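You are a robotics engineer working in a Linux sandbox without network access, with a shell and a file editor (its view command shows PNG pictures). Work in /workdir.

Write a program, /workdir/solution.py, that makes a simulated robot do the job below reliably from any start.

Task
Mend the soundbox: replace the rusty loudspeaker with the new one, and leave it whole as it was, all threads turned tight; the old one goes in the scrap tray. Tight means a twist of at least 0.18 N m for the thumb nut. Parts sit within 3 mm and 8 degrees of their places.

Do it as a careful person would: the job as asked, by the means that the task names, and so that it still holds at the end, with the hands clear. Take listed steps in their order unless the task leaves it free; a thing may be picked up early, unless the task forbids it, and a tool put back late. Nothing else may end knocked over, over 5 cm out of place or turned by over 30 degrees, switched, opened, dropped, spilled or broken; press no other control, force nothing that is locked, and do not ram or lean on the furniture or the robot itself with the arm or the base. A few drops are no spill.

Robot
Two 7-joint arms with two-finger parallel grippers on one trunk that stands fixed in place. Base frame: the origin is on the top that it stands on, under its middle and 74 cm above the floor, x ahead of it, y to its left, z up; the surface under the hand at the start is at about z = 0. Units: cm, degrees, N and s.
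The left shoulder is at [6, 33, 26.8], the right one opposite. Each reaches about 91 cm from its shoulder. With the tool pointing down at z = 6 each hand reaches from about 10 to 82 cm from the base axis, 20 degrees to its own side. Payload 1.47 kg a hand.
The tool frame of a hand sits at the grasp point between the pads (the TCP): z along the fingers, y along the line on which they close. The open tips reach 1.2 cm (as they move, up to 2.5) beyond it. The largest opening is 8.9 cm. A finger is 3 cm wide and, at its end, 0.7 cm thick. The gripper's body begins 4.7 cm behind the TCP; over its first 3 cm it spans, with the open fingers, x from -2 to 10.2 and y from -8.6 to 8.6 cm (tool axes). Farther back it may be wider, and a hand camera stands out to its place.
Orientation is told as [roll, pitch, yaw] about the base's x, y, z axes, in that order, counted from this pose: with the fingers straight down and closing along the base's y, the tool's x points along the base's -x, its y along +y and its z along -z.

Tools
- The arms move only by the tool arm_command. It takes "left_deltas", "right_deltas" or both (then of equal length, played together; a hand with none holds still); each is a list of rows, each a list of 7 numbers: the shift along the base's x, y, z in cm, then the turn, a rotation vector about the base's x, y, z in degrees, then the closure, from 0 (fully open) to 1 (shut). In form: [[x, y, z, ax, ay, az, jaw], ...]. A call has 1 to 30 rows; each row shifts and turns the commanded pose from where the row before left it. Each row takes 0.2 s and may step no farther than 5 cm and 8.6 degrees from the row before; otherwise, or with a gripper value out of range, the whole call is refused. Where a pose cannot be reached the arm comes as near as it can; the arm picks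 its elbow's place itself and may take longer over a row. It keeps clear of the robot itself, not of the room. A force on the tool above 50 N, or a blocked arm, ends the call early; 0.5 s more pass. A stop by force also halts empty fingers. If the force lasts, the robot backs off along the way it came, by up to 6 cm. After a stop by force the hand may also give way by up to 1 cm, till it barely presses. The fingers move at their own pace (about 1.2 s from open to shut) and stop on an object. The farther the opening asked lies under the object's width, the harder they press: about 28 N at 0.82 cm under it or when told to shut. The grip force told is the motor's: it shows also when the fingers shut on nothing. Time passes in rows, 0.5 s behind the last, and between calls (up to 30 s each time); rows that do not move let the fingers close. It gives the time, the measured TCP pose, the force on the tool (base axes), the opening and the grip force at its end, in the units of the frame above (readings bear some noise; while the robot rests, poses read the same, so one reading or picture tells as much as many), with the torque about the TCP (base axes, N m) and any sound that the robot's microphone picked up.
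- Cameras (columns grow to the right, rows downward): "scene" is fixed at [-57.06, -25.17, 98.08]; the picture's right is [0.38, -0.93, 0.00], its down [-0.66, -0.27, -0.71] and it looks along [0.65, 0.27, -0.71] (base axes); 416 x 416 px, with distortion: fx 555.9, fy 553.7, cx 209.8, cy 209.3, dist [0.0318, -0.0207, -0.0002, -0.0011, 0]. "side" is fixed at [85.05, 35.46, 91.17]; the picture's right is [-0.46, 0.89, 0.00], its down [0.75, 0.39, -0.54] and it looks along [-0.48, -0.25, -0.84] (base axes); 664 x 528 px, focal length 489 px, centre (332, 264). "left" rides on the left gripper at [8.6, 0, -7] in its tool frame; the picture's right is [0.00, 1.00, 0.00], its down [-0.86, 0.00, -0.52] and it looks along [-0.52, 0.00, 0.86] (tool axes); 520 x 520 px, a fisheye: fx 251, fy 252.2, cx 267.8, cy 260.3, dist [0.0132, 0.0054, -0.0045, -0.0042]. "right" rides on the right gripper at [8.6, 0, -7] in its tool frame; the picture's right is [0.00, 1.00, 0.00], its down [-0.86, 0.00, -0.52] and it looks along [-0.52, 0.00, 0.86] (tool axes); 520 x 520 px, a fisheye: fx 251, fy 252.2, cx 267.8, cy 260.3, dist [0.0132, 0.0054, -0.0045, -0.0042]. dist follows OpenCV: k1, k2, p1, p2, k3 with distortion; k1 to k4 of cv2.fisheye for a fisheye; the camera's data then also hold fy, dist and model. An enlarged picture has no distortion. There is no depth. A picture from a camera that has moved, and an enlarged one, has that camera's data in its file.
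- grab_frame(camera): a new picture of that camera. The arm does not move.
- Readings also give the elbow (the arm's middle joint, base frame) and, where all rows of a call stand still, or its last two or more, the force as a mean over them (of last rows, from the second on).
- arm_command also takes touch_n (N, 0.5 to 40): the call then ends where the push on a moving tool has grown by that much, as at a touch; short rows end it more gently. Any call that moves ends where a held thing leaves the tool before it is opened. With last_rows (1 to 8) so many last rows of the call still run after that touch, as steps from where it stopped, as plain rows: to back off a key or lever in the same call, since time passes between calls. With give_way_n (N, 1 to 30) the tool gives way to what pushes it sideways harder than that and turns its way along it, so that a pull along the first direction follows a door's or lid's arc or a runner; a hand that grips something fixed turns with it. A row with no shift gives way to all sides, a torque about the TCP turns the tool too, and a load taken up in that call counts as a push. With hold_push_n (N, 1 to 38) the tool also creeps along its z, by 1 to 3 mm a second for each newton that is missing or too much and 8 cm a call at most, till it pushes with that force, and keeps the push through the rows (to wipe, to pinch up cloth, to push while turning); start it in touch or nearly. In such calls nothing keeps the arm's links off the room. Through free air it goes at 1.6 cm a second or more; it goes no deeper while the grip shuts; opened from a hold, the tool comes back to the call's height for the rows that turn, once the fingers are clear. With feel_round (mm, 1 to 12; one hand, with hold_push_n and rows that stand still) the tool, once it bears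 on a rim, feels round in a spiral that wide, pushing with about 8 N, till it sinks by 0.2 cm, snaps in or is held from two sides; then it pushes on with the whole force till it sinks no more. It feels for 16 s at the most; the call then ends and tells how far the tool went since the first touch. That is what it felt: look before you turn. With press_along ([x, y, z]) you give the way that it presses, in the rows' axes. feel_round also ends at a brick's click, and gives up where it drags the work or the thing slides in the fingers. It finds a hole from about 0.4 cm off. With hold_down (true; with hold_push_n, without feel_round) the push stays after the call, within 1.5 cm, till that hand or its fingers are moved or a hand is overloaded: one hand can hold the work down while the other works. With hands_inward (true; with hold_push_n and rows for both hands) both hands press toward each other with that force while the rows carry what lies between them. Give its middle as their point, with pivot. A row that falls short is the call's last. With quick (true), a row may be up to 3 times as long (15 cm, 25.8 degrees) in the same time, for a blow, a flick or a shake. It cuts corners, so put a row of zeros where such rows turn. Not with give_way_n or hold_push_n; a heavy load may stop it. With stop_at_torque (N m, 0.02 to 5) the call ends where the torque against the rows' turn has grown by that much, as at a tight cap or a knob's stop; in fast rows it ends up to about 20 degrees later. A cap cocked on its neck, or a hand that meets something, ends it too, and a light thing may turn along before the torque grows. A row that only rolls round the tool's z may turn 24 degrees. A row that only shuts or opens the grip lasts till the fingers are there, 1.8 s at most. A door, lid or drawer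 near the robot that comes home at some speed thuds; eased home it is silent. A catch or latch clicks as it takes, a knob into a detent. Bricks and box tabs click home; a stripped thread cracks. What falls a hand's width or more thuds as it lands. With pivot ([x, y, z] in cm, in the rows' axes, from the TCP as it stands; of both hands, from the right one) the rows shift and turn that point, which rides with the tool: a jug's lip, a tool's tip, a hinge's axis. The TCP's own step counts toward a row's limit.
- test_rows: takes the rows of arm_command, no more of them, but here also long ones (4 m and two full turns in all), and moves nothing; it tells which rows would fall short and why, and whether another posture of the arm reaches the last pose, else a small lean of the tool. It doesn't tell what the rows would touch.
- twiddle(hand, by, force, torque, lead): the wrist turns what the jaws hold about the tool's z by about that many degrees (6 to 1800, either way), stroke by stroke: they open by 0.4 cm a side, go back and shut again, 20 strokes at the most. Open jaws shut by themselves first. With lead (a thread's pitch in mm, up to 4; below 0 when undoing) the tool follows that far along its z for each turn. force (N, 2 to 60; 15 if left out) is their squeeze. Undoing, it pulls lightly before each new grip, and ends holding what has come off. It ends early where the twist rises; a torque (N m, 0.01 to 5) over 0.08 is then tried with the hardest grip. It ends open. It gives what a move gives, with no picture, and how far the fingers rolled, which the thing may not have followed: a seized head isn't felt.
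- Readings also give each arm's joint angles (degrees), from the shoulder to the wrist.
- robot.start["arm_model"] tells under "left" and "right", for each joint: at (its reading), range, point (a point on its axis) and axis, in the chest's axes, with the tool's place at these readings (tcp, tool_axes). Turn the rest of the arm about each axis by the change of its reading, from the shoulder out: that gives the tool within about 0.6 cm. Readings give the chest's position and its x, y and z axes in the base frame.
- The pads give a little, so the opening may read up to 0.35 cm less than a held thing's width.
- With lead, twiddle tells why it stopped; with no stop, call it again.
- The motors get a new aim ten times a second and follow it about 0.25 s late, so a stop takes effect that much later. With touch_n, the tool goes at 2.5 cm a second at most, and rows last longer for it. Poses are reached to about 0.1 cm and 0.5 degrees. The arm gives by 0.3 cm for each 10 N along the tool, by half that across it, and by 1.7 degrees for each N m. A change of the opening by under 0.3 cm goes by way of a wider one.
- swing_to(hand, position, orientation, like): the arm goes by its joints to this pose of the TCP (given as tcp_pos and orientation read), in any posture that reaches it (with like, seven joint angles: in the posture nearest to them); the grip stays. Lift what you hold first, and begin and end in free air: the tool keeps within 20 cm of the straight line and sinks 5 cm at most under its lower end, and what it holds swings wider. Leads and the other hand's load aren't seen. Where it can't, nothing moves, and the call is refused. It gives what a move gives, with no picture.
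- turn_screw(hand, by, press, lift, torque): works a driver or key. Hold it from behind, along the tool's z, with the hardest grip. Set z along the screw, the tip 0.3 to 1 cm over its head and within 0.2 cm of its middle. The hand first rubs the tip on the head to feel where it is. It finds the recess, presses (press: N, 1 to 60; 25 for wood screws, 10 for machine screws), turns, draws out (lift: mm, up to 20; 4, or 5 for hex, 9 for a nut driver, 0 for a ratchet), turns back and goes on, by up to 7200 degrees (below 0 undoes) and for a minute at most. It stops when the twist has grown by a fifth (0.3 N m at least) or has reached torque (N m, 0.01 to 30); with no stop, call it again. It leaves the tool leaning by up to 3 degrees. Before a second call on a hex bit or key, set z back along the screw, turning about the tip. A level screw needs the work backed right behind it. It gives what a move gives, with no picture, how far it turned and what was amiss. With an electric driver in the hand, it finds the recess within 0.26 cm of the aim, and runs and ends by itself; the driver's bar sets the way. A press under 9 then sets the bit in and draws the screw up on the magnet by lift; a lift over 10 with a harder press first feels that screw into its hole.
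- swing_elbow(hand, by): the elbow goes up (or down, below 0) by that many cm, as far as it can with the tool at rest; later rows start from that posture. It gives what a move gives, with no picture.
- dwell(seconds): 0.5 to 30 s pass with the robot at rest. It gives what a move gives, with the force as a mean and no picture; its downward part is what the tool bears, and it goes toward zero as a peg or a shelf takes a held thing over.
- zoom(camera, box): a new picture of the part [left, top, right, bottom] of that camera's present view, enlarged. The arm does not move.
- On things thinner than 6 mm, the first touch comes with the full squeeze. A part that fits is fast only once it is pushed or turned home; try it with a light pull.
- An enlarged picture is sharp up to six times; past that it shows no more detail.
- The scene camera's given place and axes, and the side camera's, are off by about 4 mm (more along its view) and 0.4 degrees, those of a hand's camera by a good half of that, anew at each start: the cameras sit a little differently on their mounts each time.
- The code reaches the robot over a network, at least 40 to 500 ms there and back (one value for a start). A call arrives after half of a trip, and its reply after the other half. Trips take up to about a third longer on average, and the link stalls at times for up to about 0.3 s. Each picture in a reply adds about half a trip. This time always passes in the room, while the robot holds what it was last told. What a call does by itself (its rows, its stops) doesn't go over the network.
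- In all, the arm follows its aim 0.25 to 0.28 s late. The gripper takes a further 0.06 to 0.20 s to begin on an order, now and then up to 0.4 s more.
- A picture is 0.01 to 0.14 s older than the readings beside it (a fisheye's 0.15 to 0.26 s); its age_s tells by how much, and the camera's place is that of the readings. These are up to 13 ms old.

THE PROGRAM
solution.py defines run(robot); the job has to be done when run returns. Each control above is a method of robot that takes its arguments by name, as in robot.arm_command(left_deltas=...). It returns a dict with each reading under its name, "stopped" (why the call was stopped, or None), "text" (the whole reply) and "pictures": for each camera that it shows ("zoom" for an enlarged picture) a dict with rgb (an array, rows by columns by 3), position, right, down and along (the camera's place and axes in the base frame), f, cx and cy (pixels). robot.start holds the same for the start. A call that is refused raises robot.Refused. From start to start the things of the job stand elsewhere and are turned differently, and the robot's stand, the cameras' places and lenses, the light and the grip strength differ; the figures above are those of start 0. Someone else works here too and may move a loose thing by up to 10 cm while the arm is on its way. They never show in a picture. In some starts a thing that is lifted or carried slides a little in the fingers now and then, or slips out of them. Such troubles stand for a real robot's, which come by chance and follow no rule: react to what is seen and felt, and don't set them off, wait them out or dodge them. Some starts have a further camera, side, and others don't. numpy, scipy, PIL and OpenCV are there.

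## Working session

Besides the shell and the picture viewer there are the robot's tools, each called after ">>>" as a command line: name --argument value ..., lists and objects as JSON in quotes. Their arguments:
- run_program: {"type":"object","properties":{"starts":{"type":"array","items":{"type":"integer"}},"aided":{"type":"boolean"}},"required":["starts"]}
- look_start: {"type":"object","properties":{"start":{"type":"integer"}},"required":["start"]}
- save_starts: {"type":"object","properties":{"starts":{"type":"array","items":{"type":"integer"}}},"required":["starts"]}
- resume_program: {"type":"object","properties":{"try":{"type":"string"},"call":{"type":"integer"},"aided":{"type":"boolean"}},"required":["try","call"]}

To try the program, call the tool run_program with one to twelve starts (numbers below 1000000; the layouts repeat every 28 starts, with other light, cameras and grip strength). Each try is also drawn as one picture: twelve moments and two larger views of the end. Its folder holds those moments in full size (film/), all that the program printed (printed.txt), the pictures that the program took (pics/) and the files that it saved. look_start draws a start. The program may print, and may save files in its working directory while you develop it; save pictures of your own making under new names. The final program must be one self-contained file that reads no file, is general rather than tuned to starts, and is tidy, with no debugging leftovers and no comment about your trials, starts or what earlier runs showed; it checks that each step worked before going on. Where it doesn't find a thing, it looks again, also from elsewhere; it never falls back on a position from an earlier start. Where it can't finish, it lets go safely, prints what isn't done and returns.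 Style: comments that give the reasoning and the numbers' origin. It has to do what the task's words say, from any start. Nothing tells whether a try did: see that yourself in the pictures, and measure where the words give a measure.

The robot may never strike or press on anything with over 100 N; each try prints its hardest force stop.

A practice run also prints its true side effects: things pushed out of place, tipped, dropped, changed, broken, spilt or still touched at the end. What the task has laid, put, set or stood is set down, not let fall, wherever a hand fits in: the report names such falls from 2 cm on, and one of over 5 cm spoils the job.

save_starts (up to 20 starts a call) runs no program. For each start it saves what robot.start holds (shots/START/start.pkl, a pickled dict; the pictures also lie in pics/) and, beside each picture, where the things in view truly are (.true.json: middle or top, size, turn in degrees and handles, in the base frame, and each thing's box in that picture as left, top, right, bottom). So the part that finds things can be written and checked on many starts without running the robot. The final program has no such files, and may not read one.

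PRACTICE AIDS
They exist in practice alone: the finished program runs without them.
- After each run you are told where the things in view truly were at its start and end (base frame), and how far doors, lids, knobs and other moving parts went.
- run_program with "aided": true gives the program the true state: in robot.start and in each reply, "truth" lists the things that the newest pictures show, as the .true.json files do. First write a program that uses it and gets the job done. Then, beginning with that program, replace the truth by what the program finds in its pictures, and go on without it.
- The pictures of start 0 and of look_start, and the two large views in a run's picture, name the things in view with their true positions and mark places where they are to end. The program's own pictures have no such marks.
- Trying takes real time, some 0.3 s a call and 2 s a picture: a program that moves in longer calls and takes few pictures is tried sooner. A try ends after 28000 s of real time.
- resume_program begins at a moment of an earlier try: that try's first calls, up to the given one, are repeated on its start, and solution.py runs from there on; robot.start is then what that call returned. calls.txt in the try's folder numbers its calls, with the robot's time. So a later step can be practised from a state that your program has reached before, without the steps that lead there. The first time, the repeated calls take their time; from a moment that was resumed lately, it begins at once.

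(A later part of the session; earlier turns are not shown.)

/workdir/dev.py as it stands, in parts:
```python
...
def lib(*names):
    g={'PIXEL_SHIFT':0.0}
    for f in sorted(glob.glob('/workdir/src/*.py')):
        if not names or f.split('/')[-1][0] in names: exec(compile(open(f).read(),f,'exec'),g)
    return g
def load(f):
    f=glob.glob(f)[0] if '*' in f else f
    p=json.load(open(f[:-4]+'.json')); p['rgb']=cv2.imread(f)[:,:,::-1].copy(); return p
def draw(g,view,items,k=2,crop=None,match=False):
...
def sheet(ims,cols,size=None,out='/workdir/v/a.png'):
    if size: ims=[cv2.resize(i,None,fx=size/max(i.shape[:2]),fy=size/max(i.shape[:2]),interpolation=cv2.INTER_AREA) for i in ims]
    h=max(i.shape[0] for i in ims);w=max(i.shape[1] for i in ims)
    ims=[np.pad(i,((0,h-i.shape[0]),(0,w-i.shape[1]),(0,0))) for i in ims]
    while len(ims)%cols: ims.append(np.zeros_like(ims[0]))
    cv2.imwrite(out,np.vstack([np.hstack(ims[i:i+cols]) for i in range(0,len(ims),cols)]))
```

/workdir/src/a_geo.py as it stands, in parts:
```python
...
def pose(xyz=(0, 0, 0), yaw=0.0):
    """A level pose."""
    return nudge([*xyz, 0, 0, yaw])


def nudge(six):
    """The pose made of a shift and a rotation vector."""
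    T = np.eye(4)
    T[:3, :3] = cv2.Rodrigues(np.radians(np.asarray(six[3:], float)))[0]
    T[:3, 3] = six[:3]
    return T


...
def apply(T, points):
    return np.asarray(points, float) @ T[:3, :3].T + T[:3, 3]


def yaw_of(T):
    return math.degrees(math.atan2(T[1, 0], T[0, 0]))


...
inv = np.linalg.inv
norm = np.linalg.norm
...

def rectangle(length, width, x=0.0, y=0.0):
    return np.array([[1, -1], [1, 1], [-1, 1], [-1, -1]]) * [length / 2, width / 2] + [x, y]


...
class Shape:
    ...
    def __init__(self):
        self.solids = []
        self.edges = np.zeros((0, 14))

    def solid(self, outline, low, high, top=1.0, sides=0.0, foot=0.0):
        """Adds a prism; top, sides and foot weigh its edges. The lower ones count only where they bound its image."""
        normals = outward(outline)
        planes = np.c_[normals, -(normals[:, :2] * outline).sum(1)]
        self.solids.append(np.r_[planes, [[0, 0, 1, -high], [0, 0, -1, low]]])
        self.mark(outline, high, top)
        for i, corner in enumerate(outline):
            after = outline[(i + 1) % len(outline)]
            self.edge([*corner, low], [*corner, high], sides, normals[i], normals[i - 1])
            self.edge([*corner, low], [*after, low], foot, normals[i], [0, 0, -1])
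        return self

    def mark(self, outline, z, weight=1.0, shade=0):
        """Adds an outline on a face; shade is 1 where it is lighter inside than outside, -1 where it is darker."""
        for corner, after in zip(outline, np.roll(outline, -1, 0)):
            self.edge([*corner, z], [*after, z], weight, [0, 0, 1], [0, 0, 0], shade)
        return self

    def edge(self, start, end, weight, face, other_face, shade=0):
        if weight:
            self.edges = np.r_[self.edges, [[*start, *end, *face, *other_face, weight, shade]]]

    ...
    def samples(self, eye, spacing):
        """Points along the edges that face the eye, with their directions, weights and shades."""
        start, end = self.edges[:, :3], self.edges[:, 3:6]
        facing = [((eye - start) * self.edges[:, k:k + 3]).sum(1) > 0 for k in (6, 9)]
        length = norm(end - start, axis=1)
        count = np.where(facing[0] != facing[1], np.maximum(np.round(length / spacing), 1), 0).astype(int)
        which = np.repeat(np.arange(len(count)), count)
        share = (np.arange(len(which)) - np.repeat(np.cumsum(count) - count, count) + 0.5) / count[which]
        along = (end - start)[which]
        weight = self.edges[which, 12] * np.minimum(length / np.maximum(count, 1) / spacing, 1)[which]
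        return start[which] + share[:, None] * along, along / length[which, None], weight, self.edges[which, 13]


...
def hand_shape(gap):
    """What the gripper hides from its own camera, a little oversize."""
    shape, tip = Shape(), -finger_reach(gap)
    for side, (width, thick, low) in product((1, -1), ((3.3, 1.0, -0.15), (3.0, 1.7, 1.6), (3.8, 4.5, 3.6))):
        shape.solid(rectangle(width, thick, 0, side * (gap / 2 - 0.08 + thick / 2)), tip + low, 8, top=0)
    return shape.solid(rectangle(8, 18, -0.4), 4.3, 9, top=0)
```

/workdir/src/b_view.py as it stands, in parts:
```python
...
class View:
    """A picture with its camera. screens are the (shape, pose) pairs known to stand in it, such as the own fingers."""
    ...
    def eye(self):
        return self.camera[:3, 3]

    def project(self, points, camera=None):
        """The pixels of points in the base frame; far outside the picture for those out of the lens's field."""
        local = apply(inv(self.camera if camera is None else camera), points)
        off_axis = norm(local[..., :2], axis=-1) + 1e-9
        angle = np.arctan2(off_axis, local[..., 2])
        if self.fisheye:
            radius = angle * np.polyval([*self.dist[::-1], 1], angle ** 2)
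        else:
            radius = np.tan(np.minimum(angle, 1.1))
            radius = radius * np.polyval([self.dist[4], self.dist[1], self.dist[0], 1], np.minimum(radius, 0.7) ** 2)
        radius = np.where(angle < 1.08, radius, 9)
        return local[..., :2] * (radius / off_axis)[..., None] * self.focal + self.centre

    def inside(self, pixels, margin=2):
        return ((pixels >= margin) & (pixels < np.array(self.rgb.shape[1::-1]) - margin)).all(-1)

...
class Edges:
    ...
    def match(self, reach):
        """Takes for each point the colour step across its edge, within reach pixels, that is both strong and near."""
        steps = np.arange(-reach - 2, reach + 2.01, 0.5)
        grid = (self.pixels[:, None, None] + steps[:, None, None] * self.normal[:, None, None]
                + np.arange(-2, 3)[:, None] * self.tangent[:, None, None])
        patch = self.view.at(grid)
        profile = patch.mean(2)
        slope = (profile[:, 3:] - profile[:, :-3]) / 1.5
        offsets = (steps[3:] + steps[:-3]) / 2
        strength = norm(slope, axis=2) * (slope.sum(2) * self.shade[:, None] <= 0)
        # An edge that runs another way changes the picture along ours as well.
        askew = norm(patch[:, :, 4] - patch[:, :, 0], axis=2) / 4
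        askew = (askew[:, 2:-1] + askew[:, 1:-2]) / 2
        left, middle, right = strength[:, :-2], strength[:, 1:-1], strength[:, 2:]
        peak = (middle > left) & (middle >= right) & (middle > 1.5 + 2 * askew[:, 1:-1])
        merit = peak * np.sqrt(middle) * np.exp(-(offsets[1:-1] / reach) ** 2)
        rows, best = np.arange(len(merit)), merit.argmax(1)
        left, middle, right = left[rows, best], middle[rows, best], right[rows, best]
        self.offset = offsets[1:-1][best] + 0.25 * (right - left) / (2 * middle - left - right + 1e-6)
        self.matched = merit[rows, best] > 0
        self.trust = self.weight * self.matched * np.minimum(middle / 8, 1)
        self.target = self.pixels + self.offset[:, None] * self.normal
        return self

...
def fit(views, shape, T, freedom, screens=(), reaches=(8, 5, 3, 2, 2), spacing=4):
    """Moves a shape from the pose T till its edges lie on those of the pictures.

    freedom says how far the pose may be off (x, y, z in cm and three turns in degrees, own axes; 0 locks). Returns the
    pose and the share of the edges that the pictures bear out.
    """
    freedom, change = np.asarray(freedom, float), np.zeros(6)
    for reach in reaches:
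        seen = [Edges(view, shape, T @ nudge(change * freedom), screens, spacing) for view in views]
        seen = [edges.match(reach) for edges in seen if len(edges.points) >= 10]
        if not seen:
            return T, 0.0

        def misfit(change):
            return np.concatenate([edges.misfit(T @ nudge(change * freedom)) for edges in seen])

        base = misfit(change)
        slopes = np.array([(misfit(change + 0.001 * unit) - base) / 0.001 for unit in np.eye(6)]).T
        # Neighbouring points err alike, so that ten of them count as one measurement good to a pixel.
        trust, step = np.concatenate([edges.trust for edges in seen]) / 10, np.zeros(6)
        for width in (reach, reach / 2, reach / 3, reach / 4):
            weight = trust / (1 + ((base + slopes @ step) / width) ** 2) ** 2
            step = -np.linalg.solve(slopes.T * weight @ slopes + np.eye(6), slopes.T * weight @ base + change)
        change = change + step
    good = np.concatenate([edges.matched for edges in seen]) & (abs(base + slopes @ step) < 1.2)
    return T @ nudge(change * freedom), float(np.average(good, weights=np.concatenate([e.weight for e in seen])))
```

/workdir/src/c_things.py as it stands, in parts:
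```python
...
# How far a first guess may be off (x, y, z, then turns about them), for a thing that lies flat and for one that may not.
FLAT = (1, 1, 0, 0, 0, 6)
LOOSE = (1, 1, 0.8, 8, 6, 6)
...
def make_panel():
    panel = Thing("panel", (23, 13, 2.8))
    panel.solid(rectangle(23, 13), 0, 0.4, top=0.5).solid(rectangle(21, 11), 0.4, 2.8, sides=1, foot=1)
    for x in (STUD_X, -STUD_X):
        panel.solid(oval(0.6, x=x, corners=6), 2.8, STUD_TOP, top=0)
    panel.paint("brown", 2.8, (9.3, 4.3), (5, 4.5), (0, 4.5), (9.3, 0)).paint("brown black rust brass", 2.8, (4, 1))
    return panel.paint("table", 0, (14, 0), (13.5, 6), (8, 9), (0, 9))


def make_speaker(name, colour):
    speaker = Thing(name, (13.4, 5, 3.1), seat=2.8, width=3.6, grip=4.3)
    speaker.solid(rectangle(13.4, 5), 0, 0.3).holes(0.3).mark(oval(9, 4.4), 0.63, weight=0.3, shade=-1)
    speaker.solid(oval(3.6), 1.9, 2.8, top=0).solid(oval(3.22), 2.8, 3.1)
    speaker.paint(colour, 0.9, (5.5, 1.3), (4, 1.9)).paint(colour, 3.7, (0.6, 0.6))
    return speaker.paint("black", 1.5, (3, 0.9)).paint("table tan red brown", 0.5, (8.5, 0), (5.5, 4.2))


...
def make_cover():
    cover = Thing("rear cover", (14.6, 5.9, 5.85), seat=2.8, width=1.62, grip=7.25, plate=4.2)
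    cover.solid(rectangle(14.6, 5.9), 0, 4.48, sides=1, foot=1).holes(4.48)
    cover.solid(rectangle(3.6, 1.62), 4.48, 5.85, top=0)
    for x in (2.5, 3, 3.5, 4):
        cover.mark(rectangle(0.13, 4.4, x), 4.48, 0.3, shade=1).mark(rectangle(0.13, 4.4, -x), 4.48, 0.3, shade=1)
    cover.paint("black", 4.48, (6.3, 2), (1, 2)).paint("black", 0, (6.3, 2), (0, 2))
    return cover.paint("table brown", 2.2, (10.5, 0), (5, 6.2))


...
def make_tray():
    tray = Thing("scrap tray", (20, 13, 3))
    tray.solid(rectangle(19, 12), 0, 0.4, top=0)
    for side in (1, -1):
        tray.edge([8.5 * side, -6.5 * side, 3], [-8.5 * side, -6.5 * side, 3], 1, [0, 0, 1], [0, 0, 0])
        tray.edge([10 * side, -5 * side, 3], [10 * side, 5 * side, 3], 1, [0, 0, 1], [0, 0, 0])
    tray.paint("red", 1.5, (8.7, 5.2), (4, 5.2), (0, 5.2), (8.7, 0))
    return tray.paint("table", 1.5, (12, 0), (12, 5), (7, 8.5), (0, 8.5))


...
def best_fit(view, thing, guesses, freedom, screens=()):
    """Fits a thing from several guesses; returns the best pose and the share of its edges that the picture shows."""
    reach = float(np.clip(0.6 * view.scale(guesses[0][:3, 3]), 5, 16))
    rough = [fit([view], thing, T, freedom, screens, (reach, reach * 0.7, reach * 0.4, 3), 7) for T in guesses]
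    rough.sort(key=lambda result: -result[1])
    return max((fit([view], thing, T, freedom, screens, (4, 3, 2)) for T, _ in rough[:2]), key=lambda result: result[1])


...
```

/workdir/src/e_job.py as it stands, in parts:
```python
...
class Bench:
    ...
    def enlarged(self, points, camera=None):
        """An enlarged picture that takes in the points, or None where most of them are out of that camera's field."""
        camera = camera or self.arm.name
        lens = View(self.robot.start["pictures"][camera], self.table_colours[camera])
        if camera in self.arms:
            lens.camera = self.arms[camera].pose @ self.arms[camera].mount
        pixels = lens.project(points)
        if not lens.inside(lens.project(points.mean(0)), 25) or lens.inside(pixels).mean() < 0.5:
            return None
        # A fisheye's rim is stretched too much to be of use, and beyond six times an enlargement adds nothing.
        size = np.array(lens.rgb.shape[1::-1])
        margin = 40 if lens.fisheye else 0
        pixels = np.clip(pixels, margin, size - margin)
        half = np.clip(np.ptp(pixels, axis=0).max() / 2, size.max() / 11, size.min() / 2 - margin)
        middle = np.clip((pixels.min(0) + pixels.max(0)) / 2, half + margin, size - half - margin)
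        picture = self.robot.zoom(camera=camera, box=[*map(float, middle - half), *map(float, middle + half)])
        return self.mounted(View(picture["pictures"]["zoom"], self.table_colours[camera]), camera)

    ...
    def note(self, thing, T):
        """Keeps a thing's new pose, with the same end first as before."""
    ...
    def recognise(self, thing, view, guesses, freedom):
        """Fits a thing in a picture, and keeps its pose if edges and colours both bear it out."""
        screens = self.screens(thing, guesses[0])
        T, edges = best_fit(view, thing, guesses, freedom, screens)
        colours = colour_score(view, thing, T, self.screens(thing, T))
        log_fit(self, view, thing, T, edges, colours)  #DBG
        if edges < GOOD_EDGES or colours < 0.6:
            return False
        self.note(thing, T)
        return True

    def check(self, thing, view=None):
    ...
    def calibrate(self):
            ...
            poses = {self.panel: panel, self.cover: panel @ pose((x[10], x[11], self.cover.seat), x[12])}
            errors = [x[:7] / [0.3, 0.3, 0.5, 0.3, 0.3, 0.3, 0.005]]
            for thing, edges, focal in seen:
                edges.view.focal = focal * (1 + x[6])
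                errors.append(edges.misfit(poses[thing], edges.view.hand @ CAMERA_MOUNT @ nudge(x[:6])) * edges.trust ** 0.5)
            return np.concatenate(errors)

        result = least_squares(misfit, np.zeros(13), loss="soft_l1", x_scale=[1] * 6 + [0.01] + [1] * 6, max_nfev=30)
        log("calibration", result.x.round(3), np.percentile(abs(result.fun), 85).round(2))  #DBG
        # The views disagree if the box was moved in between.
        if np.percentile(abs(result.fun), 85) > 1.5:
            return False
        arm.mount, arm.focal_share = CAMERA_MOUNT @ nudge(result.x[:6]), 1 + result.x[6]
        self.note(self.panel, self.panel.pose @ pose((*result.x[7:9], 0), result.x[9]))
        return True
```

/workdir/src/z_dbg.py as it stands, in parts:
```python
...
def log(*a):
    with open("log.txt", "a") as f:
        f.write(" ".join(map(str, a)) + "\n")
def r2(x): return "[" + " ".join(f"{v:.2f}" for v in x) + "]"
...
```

View /workdir/v/a.png

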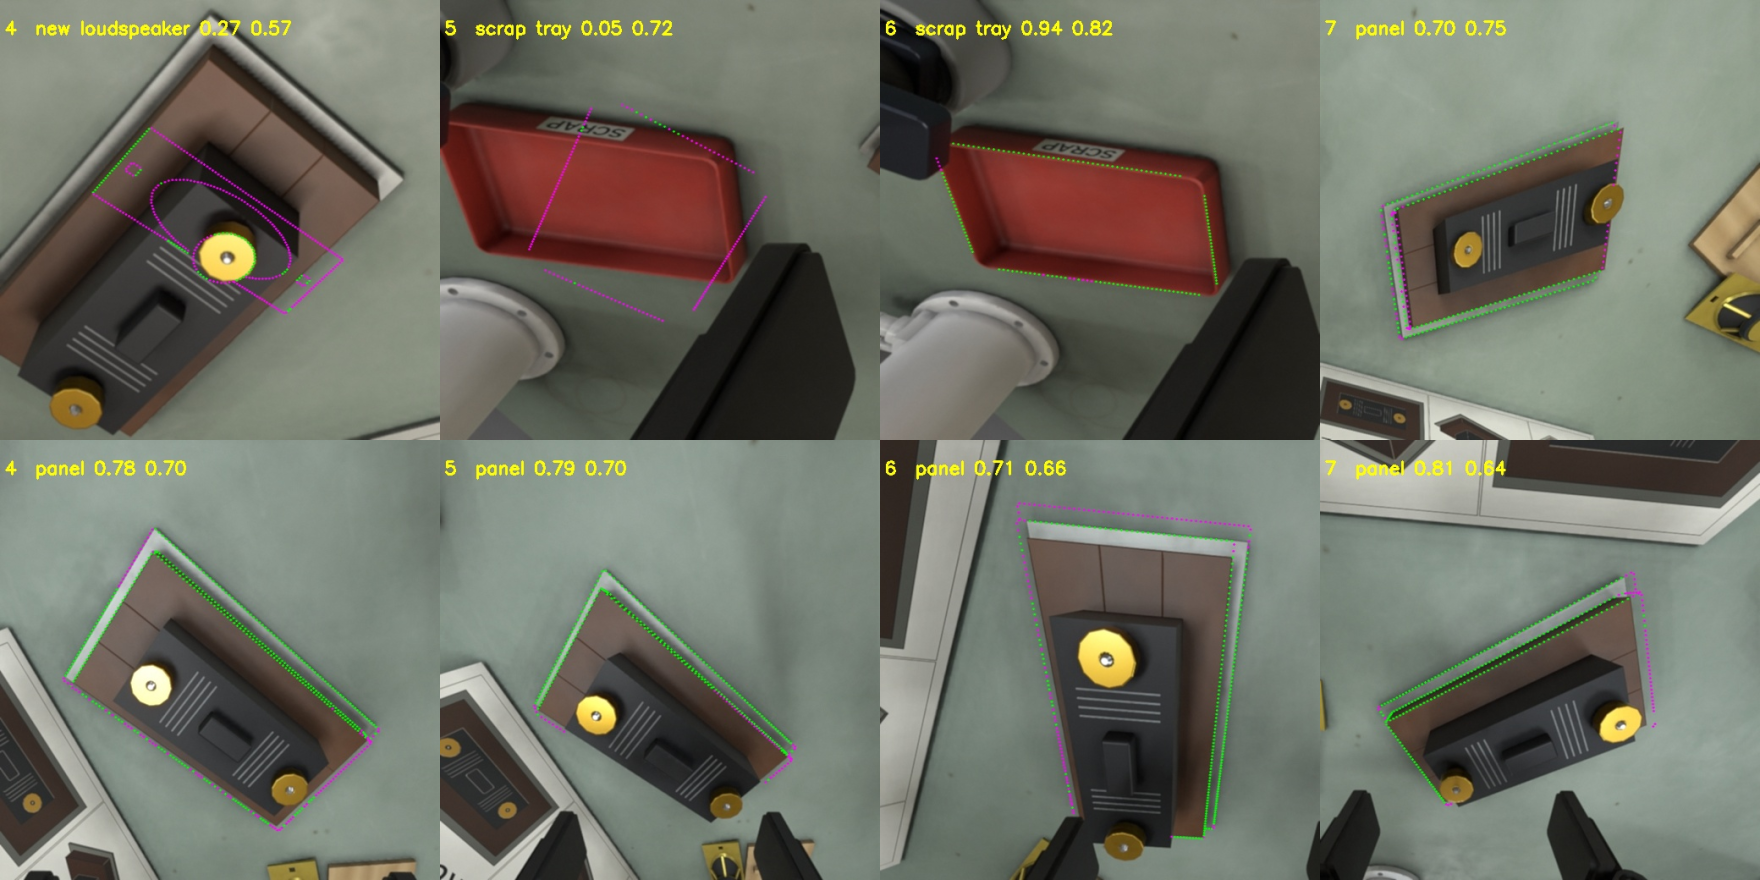

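```bash
cd /workdir && cat > ed.py <<'E'
def sub(f,*pairs):
    p='/workdir/src/'+{'a':'a_geo','b':'b_view','c':'c_things','d':'d_arm','e':'e_job','f':'f_work','z':'z_dbg'}[f]+'.py'; s=open(p).read()
    for a,b in zip(pairs[::2],pairs[1::2]):
        assert s.count(a)==1,(s.count(a),a[:80]); s=s.replace(a,b)
    open(p,'w').write(s)
def between(f,a,b,new):
    p='/workdir/src/'+{'a':'a_geo','b':'b_view','c':'c_things','d':'d_arm','e':'e_job','f':'f_work','z':'z_dbg'}[f]+'.py'; s=open(p).read()
    assert s.count(a)==1,(s.count(a),a); i=s.index(a); j=s.index(b,i+1) if b else len(s); open(p,'w').write(s[:i]+new+s[j:])
E
python3 - <<'E'
from ed import *
sub('a','np.zeros((0, 14))','np.zeros((0, 16))',
'def solid(self, outline, low, high, top=1.0, sides=0.0, foot=0.0):','def solid(self, outline, low, high, top=1.0, sides=0.0, foot=0.0, shade=ANY):',
'self.mark(outline, high, top)','self.mark(outline, high, top, shade)',
'foot, normals[i], [0, 0, -1])','foot, normals[i], [0, 0, -1], shade)',
'''weight=1.0, shade=0):
        """Adds an outline on a face; shade is 1 where it is lighter inside than outside, -1 where it is darker."""''','''weight=1.0, shade=ANY):
        """Adds an anticlockwise outline on a face; shade says how its inside differs from what is around it."""''',
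'other_face, shade=0)','other_face, shade=ANY)','weight, shade]]]','weight, *shade]]]','self.edges[which, 13]','self.edges[which, 13:]',
'''

def rectangle(''','''
# Steps in (red, green, blue) across an edge.
ANY, LIGHTER, DARKER, REDDER = (0, 0, 0), (1, 1, 1), (-1, -1, -1), (1, -1, 0)


def rectangle(''')
sub('b','(slope.sum(2) * self.shade[:, None] <= 0)','((slope * self.shade[:, None]).sum(2) <= -0.1 * norm(slope, axis=2) * self.shade.any(1)[:, None])',
'''        strength = norm(slope, axis=2) * ((slope * self.shade[:, None]).sum(2) <= -0.1 * norm(slope, axis=2) * self.shade.any(1)[:, None])
''','''        strength = norm(slope, axis=2)
        right_way = (slope * self.shade[:, None]).sum(2) <= -0.08 * strength * self.shade.any(1)[:, None]
''','peak = (middle > left) & (middle >= right) & (middle > 1.5 + 2 * askew[:, 1:-1])','peak = (middle > left) & (middle >= right) & (middle > 1.5 + 2 * askew[:, 1:-1]) & right_way[:, 1:-1]',
'''    good = np.concatenate([edges.matched for edges in seen]) & (abs(base + slopes @ step) < 1.2)
    return T @ nudge(change * freedom), float(np.average(good, weights=np.concatenate([e.weight for e in seen])))
''','''    good = np.concatenate([edges.matched for edges in seen]) & (abs(base + slopes @ step) < 1.2)
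    # Both directions count alike, or a long thing that is off along its length would pass on its long sides alone.
    normal, weight = (np.concatenate([getattr(edges, name) for edges in seen]) for name in ("normal", "weight"))
    borne_out, expected = (np.linalg.det(normal.T * w @ normal + k * np.eye(2)) for w, k in ((weight * good, 0.5), (weight, 1)))
    return T @ nudge(change * freedom), math.sqrt(borne_out / expected)
''')
sub('c','0.4, 2.8, sides=1, foot=1)','0.4, 2.8, sides=1, foot=1, shade=REDDER)','weight=0.3, shade=-1)','0.3, DARKER)',
'cover.mark(rectangle(0.13, 4.4, x), 4.48, 0.3, shade=1).mark(rectangle(0.13, 4.4, -x), 4.48, 0.3, shade=1)','cover.mark(rectangle(0.13, 4.4, x), 4.48, 0.3, LIGHTER).mark(rectangle(0.13, 4.4, -x), 4.48, 0.3, LIGHTER)',
'FLAT = (1, 1, 0, 0, 0, 6)','FLAT = (1, 1, 0.4, 0.4, 0.4, 6)\nON_TABLE = (0.3, 0.3, 0, 0, 0, 1)',
'''    tray.solid(rectangle(19, 12), 0, 0.4, top=0)
''','''    tray.solid(rectangle(19, 12), 0, 0.4, top=0)
''')
between('e','        pixels = lens.project(points)\n','        picture = self.robot.zoom','''        if not lens.inside(lens.project(points.mean(0)), 25) or lens.inside(lens.project(points)).mean() < 0.5:
            return None
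        # The enlargement is a flat picture that spans the box's corners; 45 degrees off the axis it grows too coarse.
        local = apply(inv(lens.camera), points)
        flat = local[:, :2] / np.maximum(local[:, 2:], 1)
        limit = max(1.0, abs(flat.mean(0)).max() + 0.4)
        flat = np.clip(flat, -limit, limit)
        middle, half = (flat.min(0) + flat.max(0)) / 2, max(np.ptp(flat, axis=0).max() / 2, 0.09)
        corners = lens.project(apply(lens.camera, np.c_[rectangle(2 * half, 2 * half, *middle), np.ones(4)]), limit=1.4)
        size = lens.rgb.shape[1::-1]
        box = np.r_[np.clip(np.sort(corners, axis=0)[1], 0, size), np.clip(np.sort(corners, axis=0)[2], 0, size)]
''')
sub('e','box=[*map(float, middle - half), *map(float, middle + half)])','box=box.tolist())',
'''        self.note(thing, T)
        return True
''','''        if not thing.width:
            # It stands on the table: slide it there along the line of sight.
            ray = view.eye - T[:3, 3]
            T = fit([view], thing, pose(T[:3, 3] - ray * T[2, 3] / ray[2], yaw_of(T)), ON_TABLE, screens, (3, 2))[0]
        self.note(thing, T)
        return True
''','''log("calibration", result.x.round(3),''','''log("calibration", r2(result.x[:6]), round(result.x[6], 4), r2(result.x[7:]),''')
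sub('b','def project(self, points, camera=None):','def project(self, points, camera=None, limit=1.08):','np.where(angle < 1.08, radius, 9)','np.where(angle < limit, radius, 9)',
'''far outside the picture for those out of the lens's field."""''','''far outside the picture beyond the lens's field (limit, radians)."""''')
E
cat > replay.py <<'E'
from dev import *
import pickle
g=lib('a','b','c'); globals().update(g)
MK={'panel':make_panel,'scrap tray':make_tray,'rear cover':make_cover,'clamp strap':make_strap,'thumb nut':make_nut,'new loudspeaker':lambda:make_speaker('new loudspeaker','brass'),'rusty loudspeaker':lambda:make_speaker('rusty loudspeaker','rust')}
def get(f):
    keep,png,name,T,gap,held,panel,built,carried=pickle.load(open(f,'rb'))
    v=View(dict(rgb=cv2.imdecode(png,1),right=[1,0,0],down=[0,1,0],along=[0,0,1],position=[0,0,0],f=1,cx=0,cy=0),keep['table_colour']); v.__dict__.update(keep)
    if 'hand' in keep: v.screens=[(hand_shape(gap),v.hand)]
    if name=='panel': panel=T
    scr=[] if panel is None else [(MK[n](),panel@q) for n,q in built if n!=name or norm((panel@q)[:3,3]-T[:3,3])>2]+([(make_panel(),panel)] if name!='panel' else [])
    if carried and carried!=name: scr.append((MK[carried](),v.hand@held))
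    return v,MK[name](),T,scr
if __name__=='__main__':
    for d in sys.argv[1:]:
        o=[]
        for f in sorted(glob.glob(f'runs/{d}/fit*.pkl')):
            v,t,T,scr=get(f)
            T2,e=best_fit(v,t,[T@pose((x,y,0)) for x,y in [(0,0),(.6,0),(-.6,0),(0,.6),(0,-.6)]],LOOSE if t.width else FLAT,scr)
            o.append(f"{f[-6:-4]}{t.name[0]}:{e:.2f},z{T2[2,3]:.1f}")
        print(d,' '.join(o))
E
python3 replay.py 014_start0 014_start10 014_start12 014_start20
```

```text
014_start0 01p:0.68,z0.2 02p:0.66,z0.2 03n:0.86,z1.2 04n:0.26,z-0.0 05s:0.06,z0.0 06s:0.94,z-0.2 07p:0.81,z-0.1 08n:0.94,z0.8 09p:0.88,z0.3 10p:0.86,z0.3 11p:0.89,z0.3 12p:0.90,z0.3 13p:0.88,z0.3 14p:0.89,z0.3 15p:0.90,z0.3 16p:0.75,z-0.2
014_start10 01p:0.91,z-0.9 02n:0.95,z-0.2 03s:0.81,z-0.0 04p:0.81,z-0.7 05p:0.81,z-0.6 06p:0.92,z-0.7 07p:0.67,z-0.6 08p:0.71,z-0.6 09p:0.76,z-0.7 10p:0.69,z-0.6 11p:0.81,z-0.1 12p:0.88,z-0.6 13p:0.70,z-0.7 14p:0.81,z-0.7 15p:0.84,z-0.7 16p:0.79,z-0.7 17p:0.81,z-0.7 18p:0.89,z-0.7 19p:0.66,z-0.7 20p:0.69,z-0.6
014_start12 01p:0.04,z-0.0 02n:0.96,z1.1 03p:0.57,z-0.4 04s:0.99,z-0.6 05s:0.99,z-0.6 06s:0.99,z-0.7 07p:0.90,z-0.5 08p:0.87,z-0.4 09p:0.96,z-0.5 10p:0.96,z-0.5 11p:0.71,z-0.4 12p:0.84,z-0.5 13p:0.82,z-0.4 14p:0.72,z-0.6 15p:0.91,z-0.6 16p:0.65,z-0.4 17p:0.64,z-0.4 18p:0.88,z-0.5
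014_start20 01p:0.75,z-0.2 02n:0.91,z1.1 03s:0.93,z-0.1 04p:0.78,z0.1 05p:0.71,z0.1 06p:0.68,z0.1 07p:0.93,z0.0 08p:0.78,z0.1
```

```bash
cd /workdir && cat > rv.py <<'E'
from replay import *
ims=[]
for a in sys.argv[1:]:
    r,s,n=a.split(':'); v,t,T,scr=get(f'runs/{int(r):03d}_start{s}/fit{int(n):03d}.pkl')
    T2,e=best_fit(v,t,[T@pose((x,y,0)) for x,y in [(0,0),(.6,0),(-.6,0),(0,.6),(0,-.6)]],LOOSE if t.width else FLAT,scr)
    v.screens+=scr; im=draw(g,v,[(t,T2)],k=2); cv2.putText(im,f'{a} {e:.2f}',(9,40),0,1.2,(0,255,255),2); ims.append(im)
sheet(ims,min(len(ims),3),620)
E
python3 rv.py 14:12:16 14:12:17 14:10:7 14:10:19 14:20:6 14:12:3
```

```text
(no output)
```

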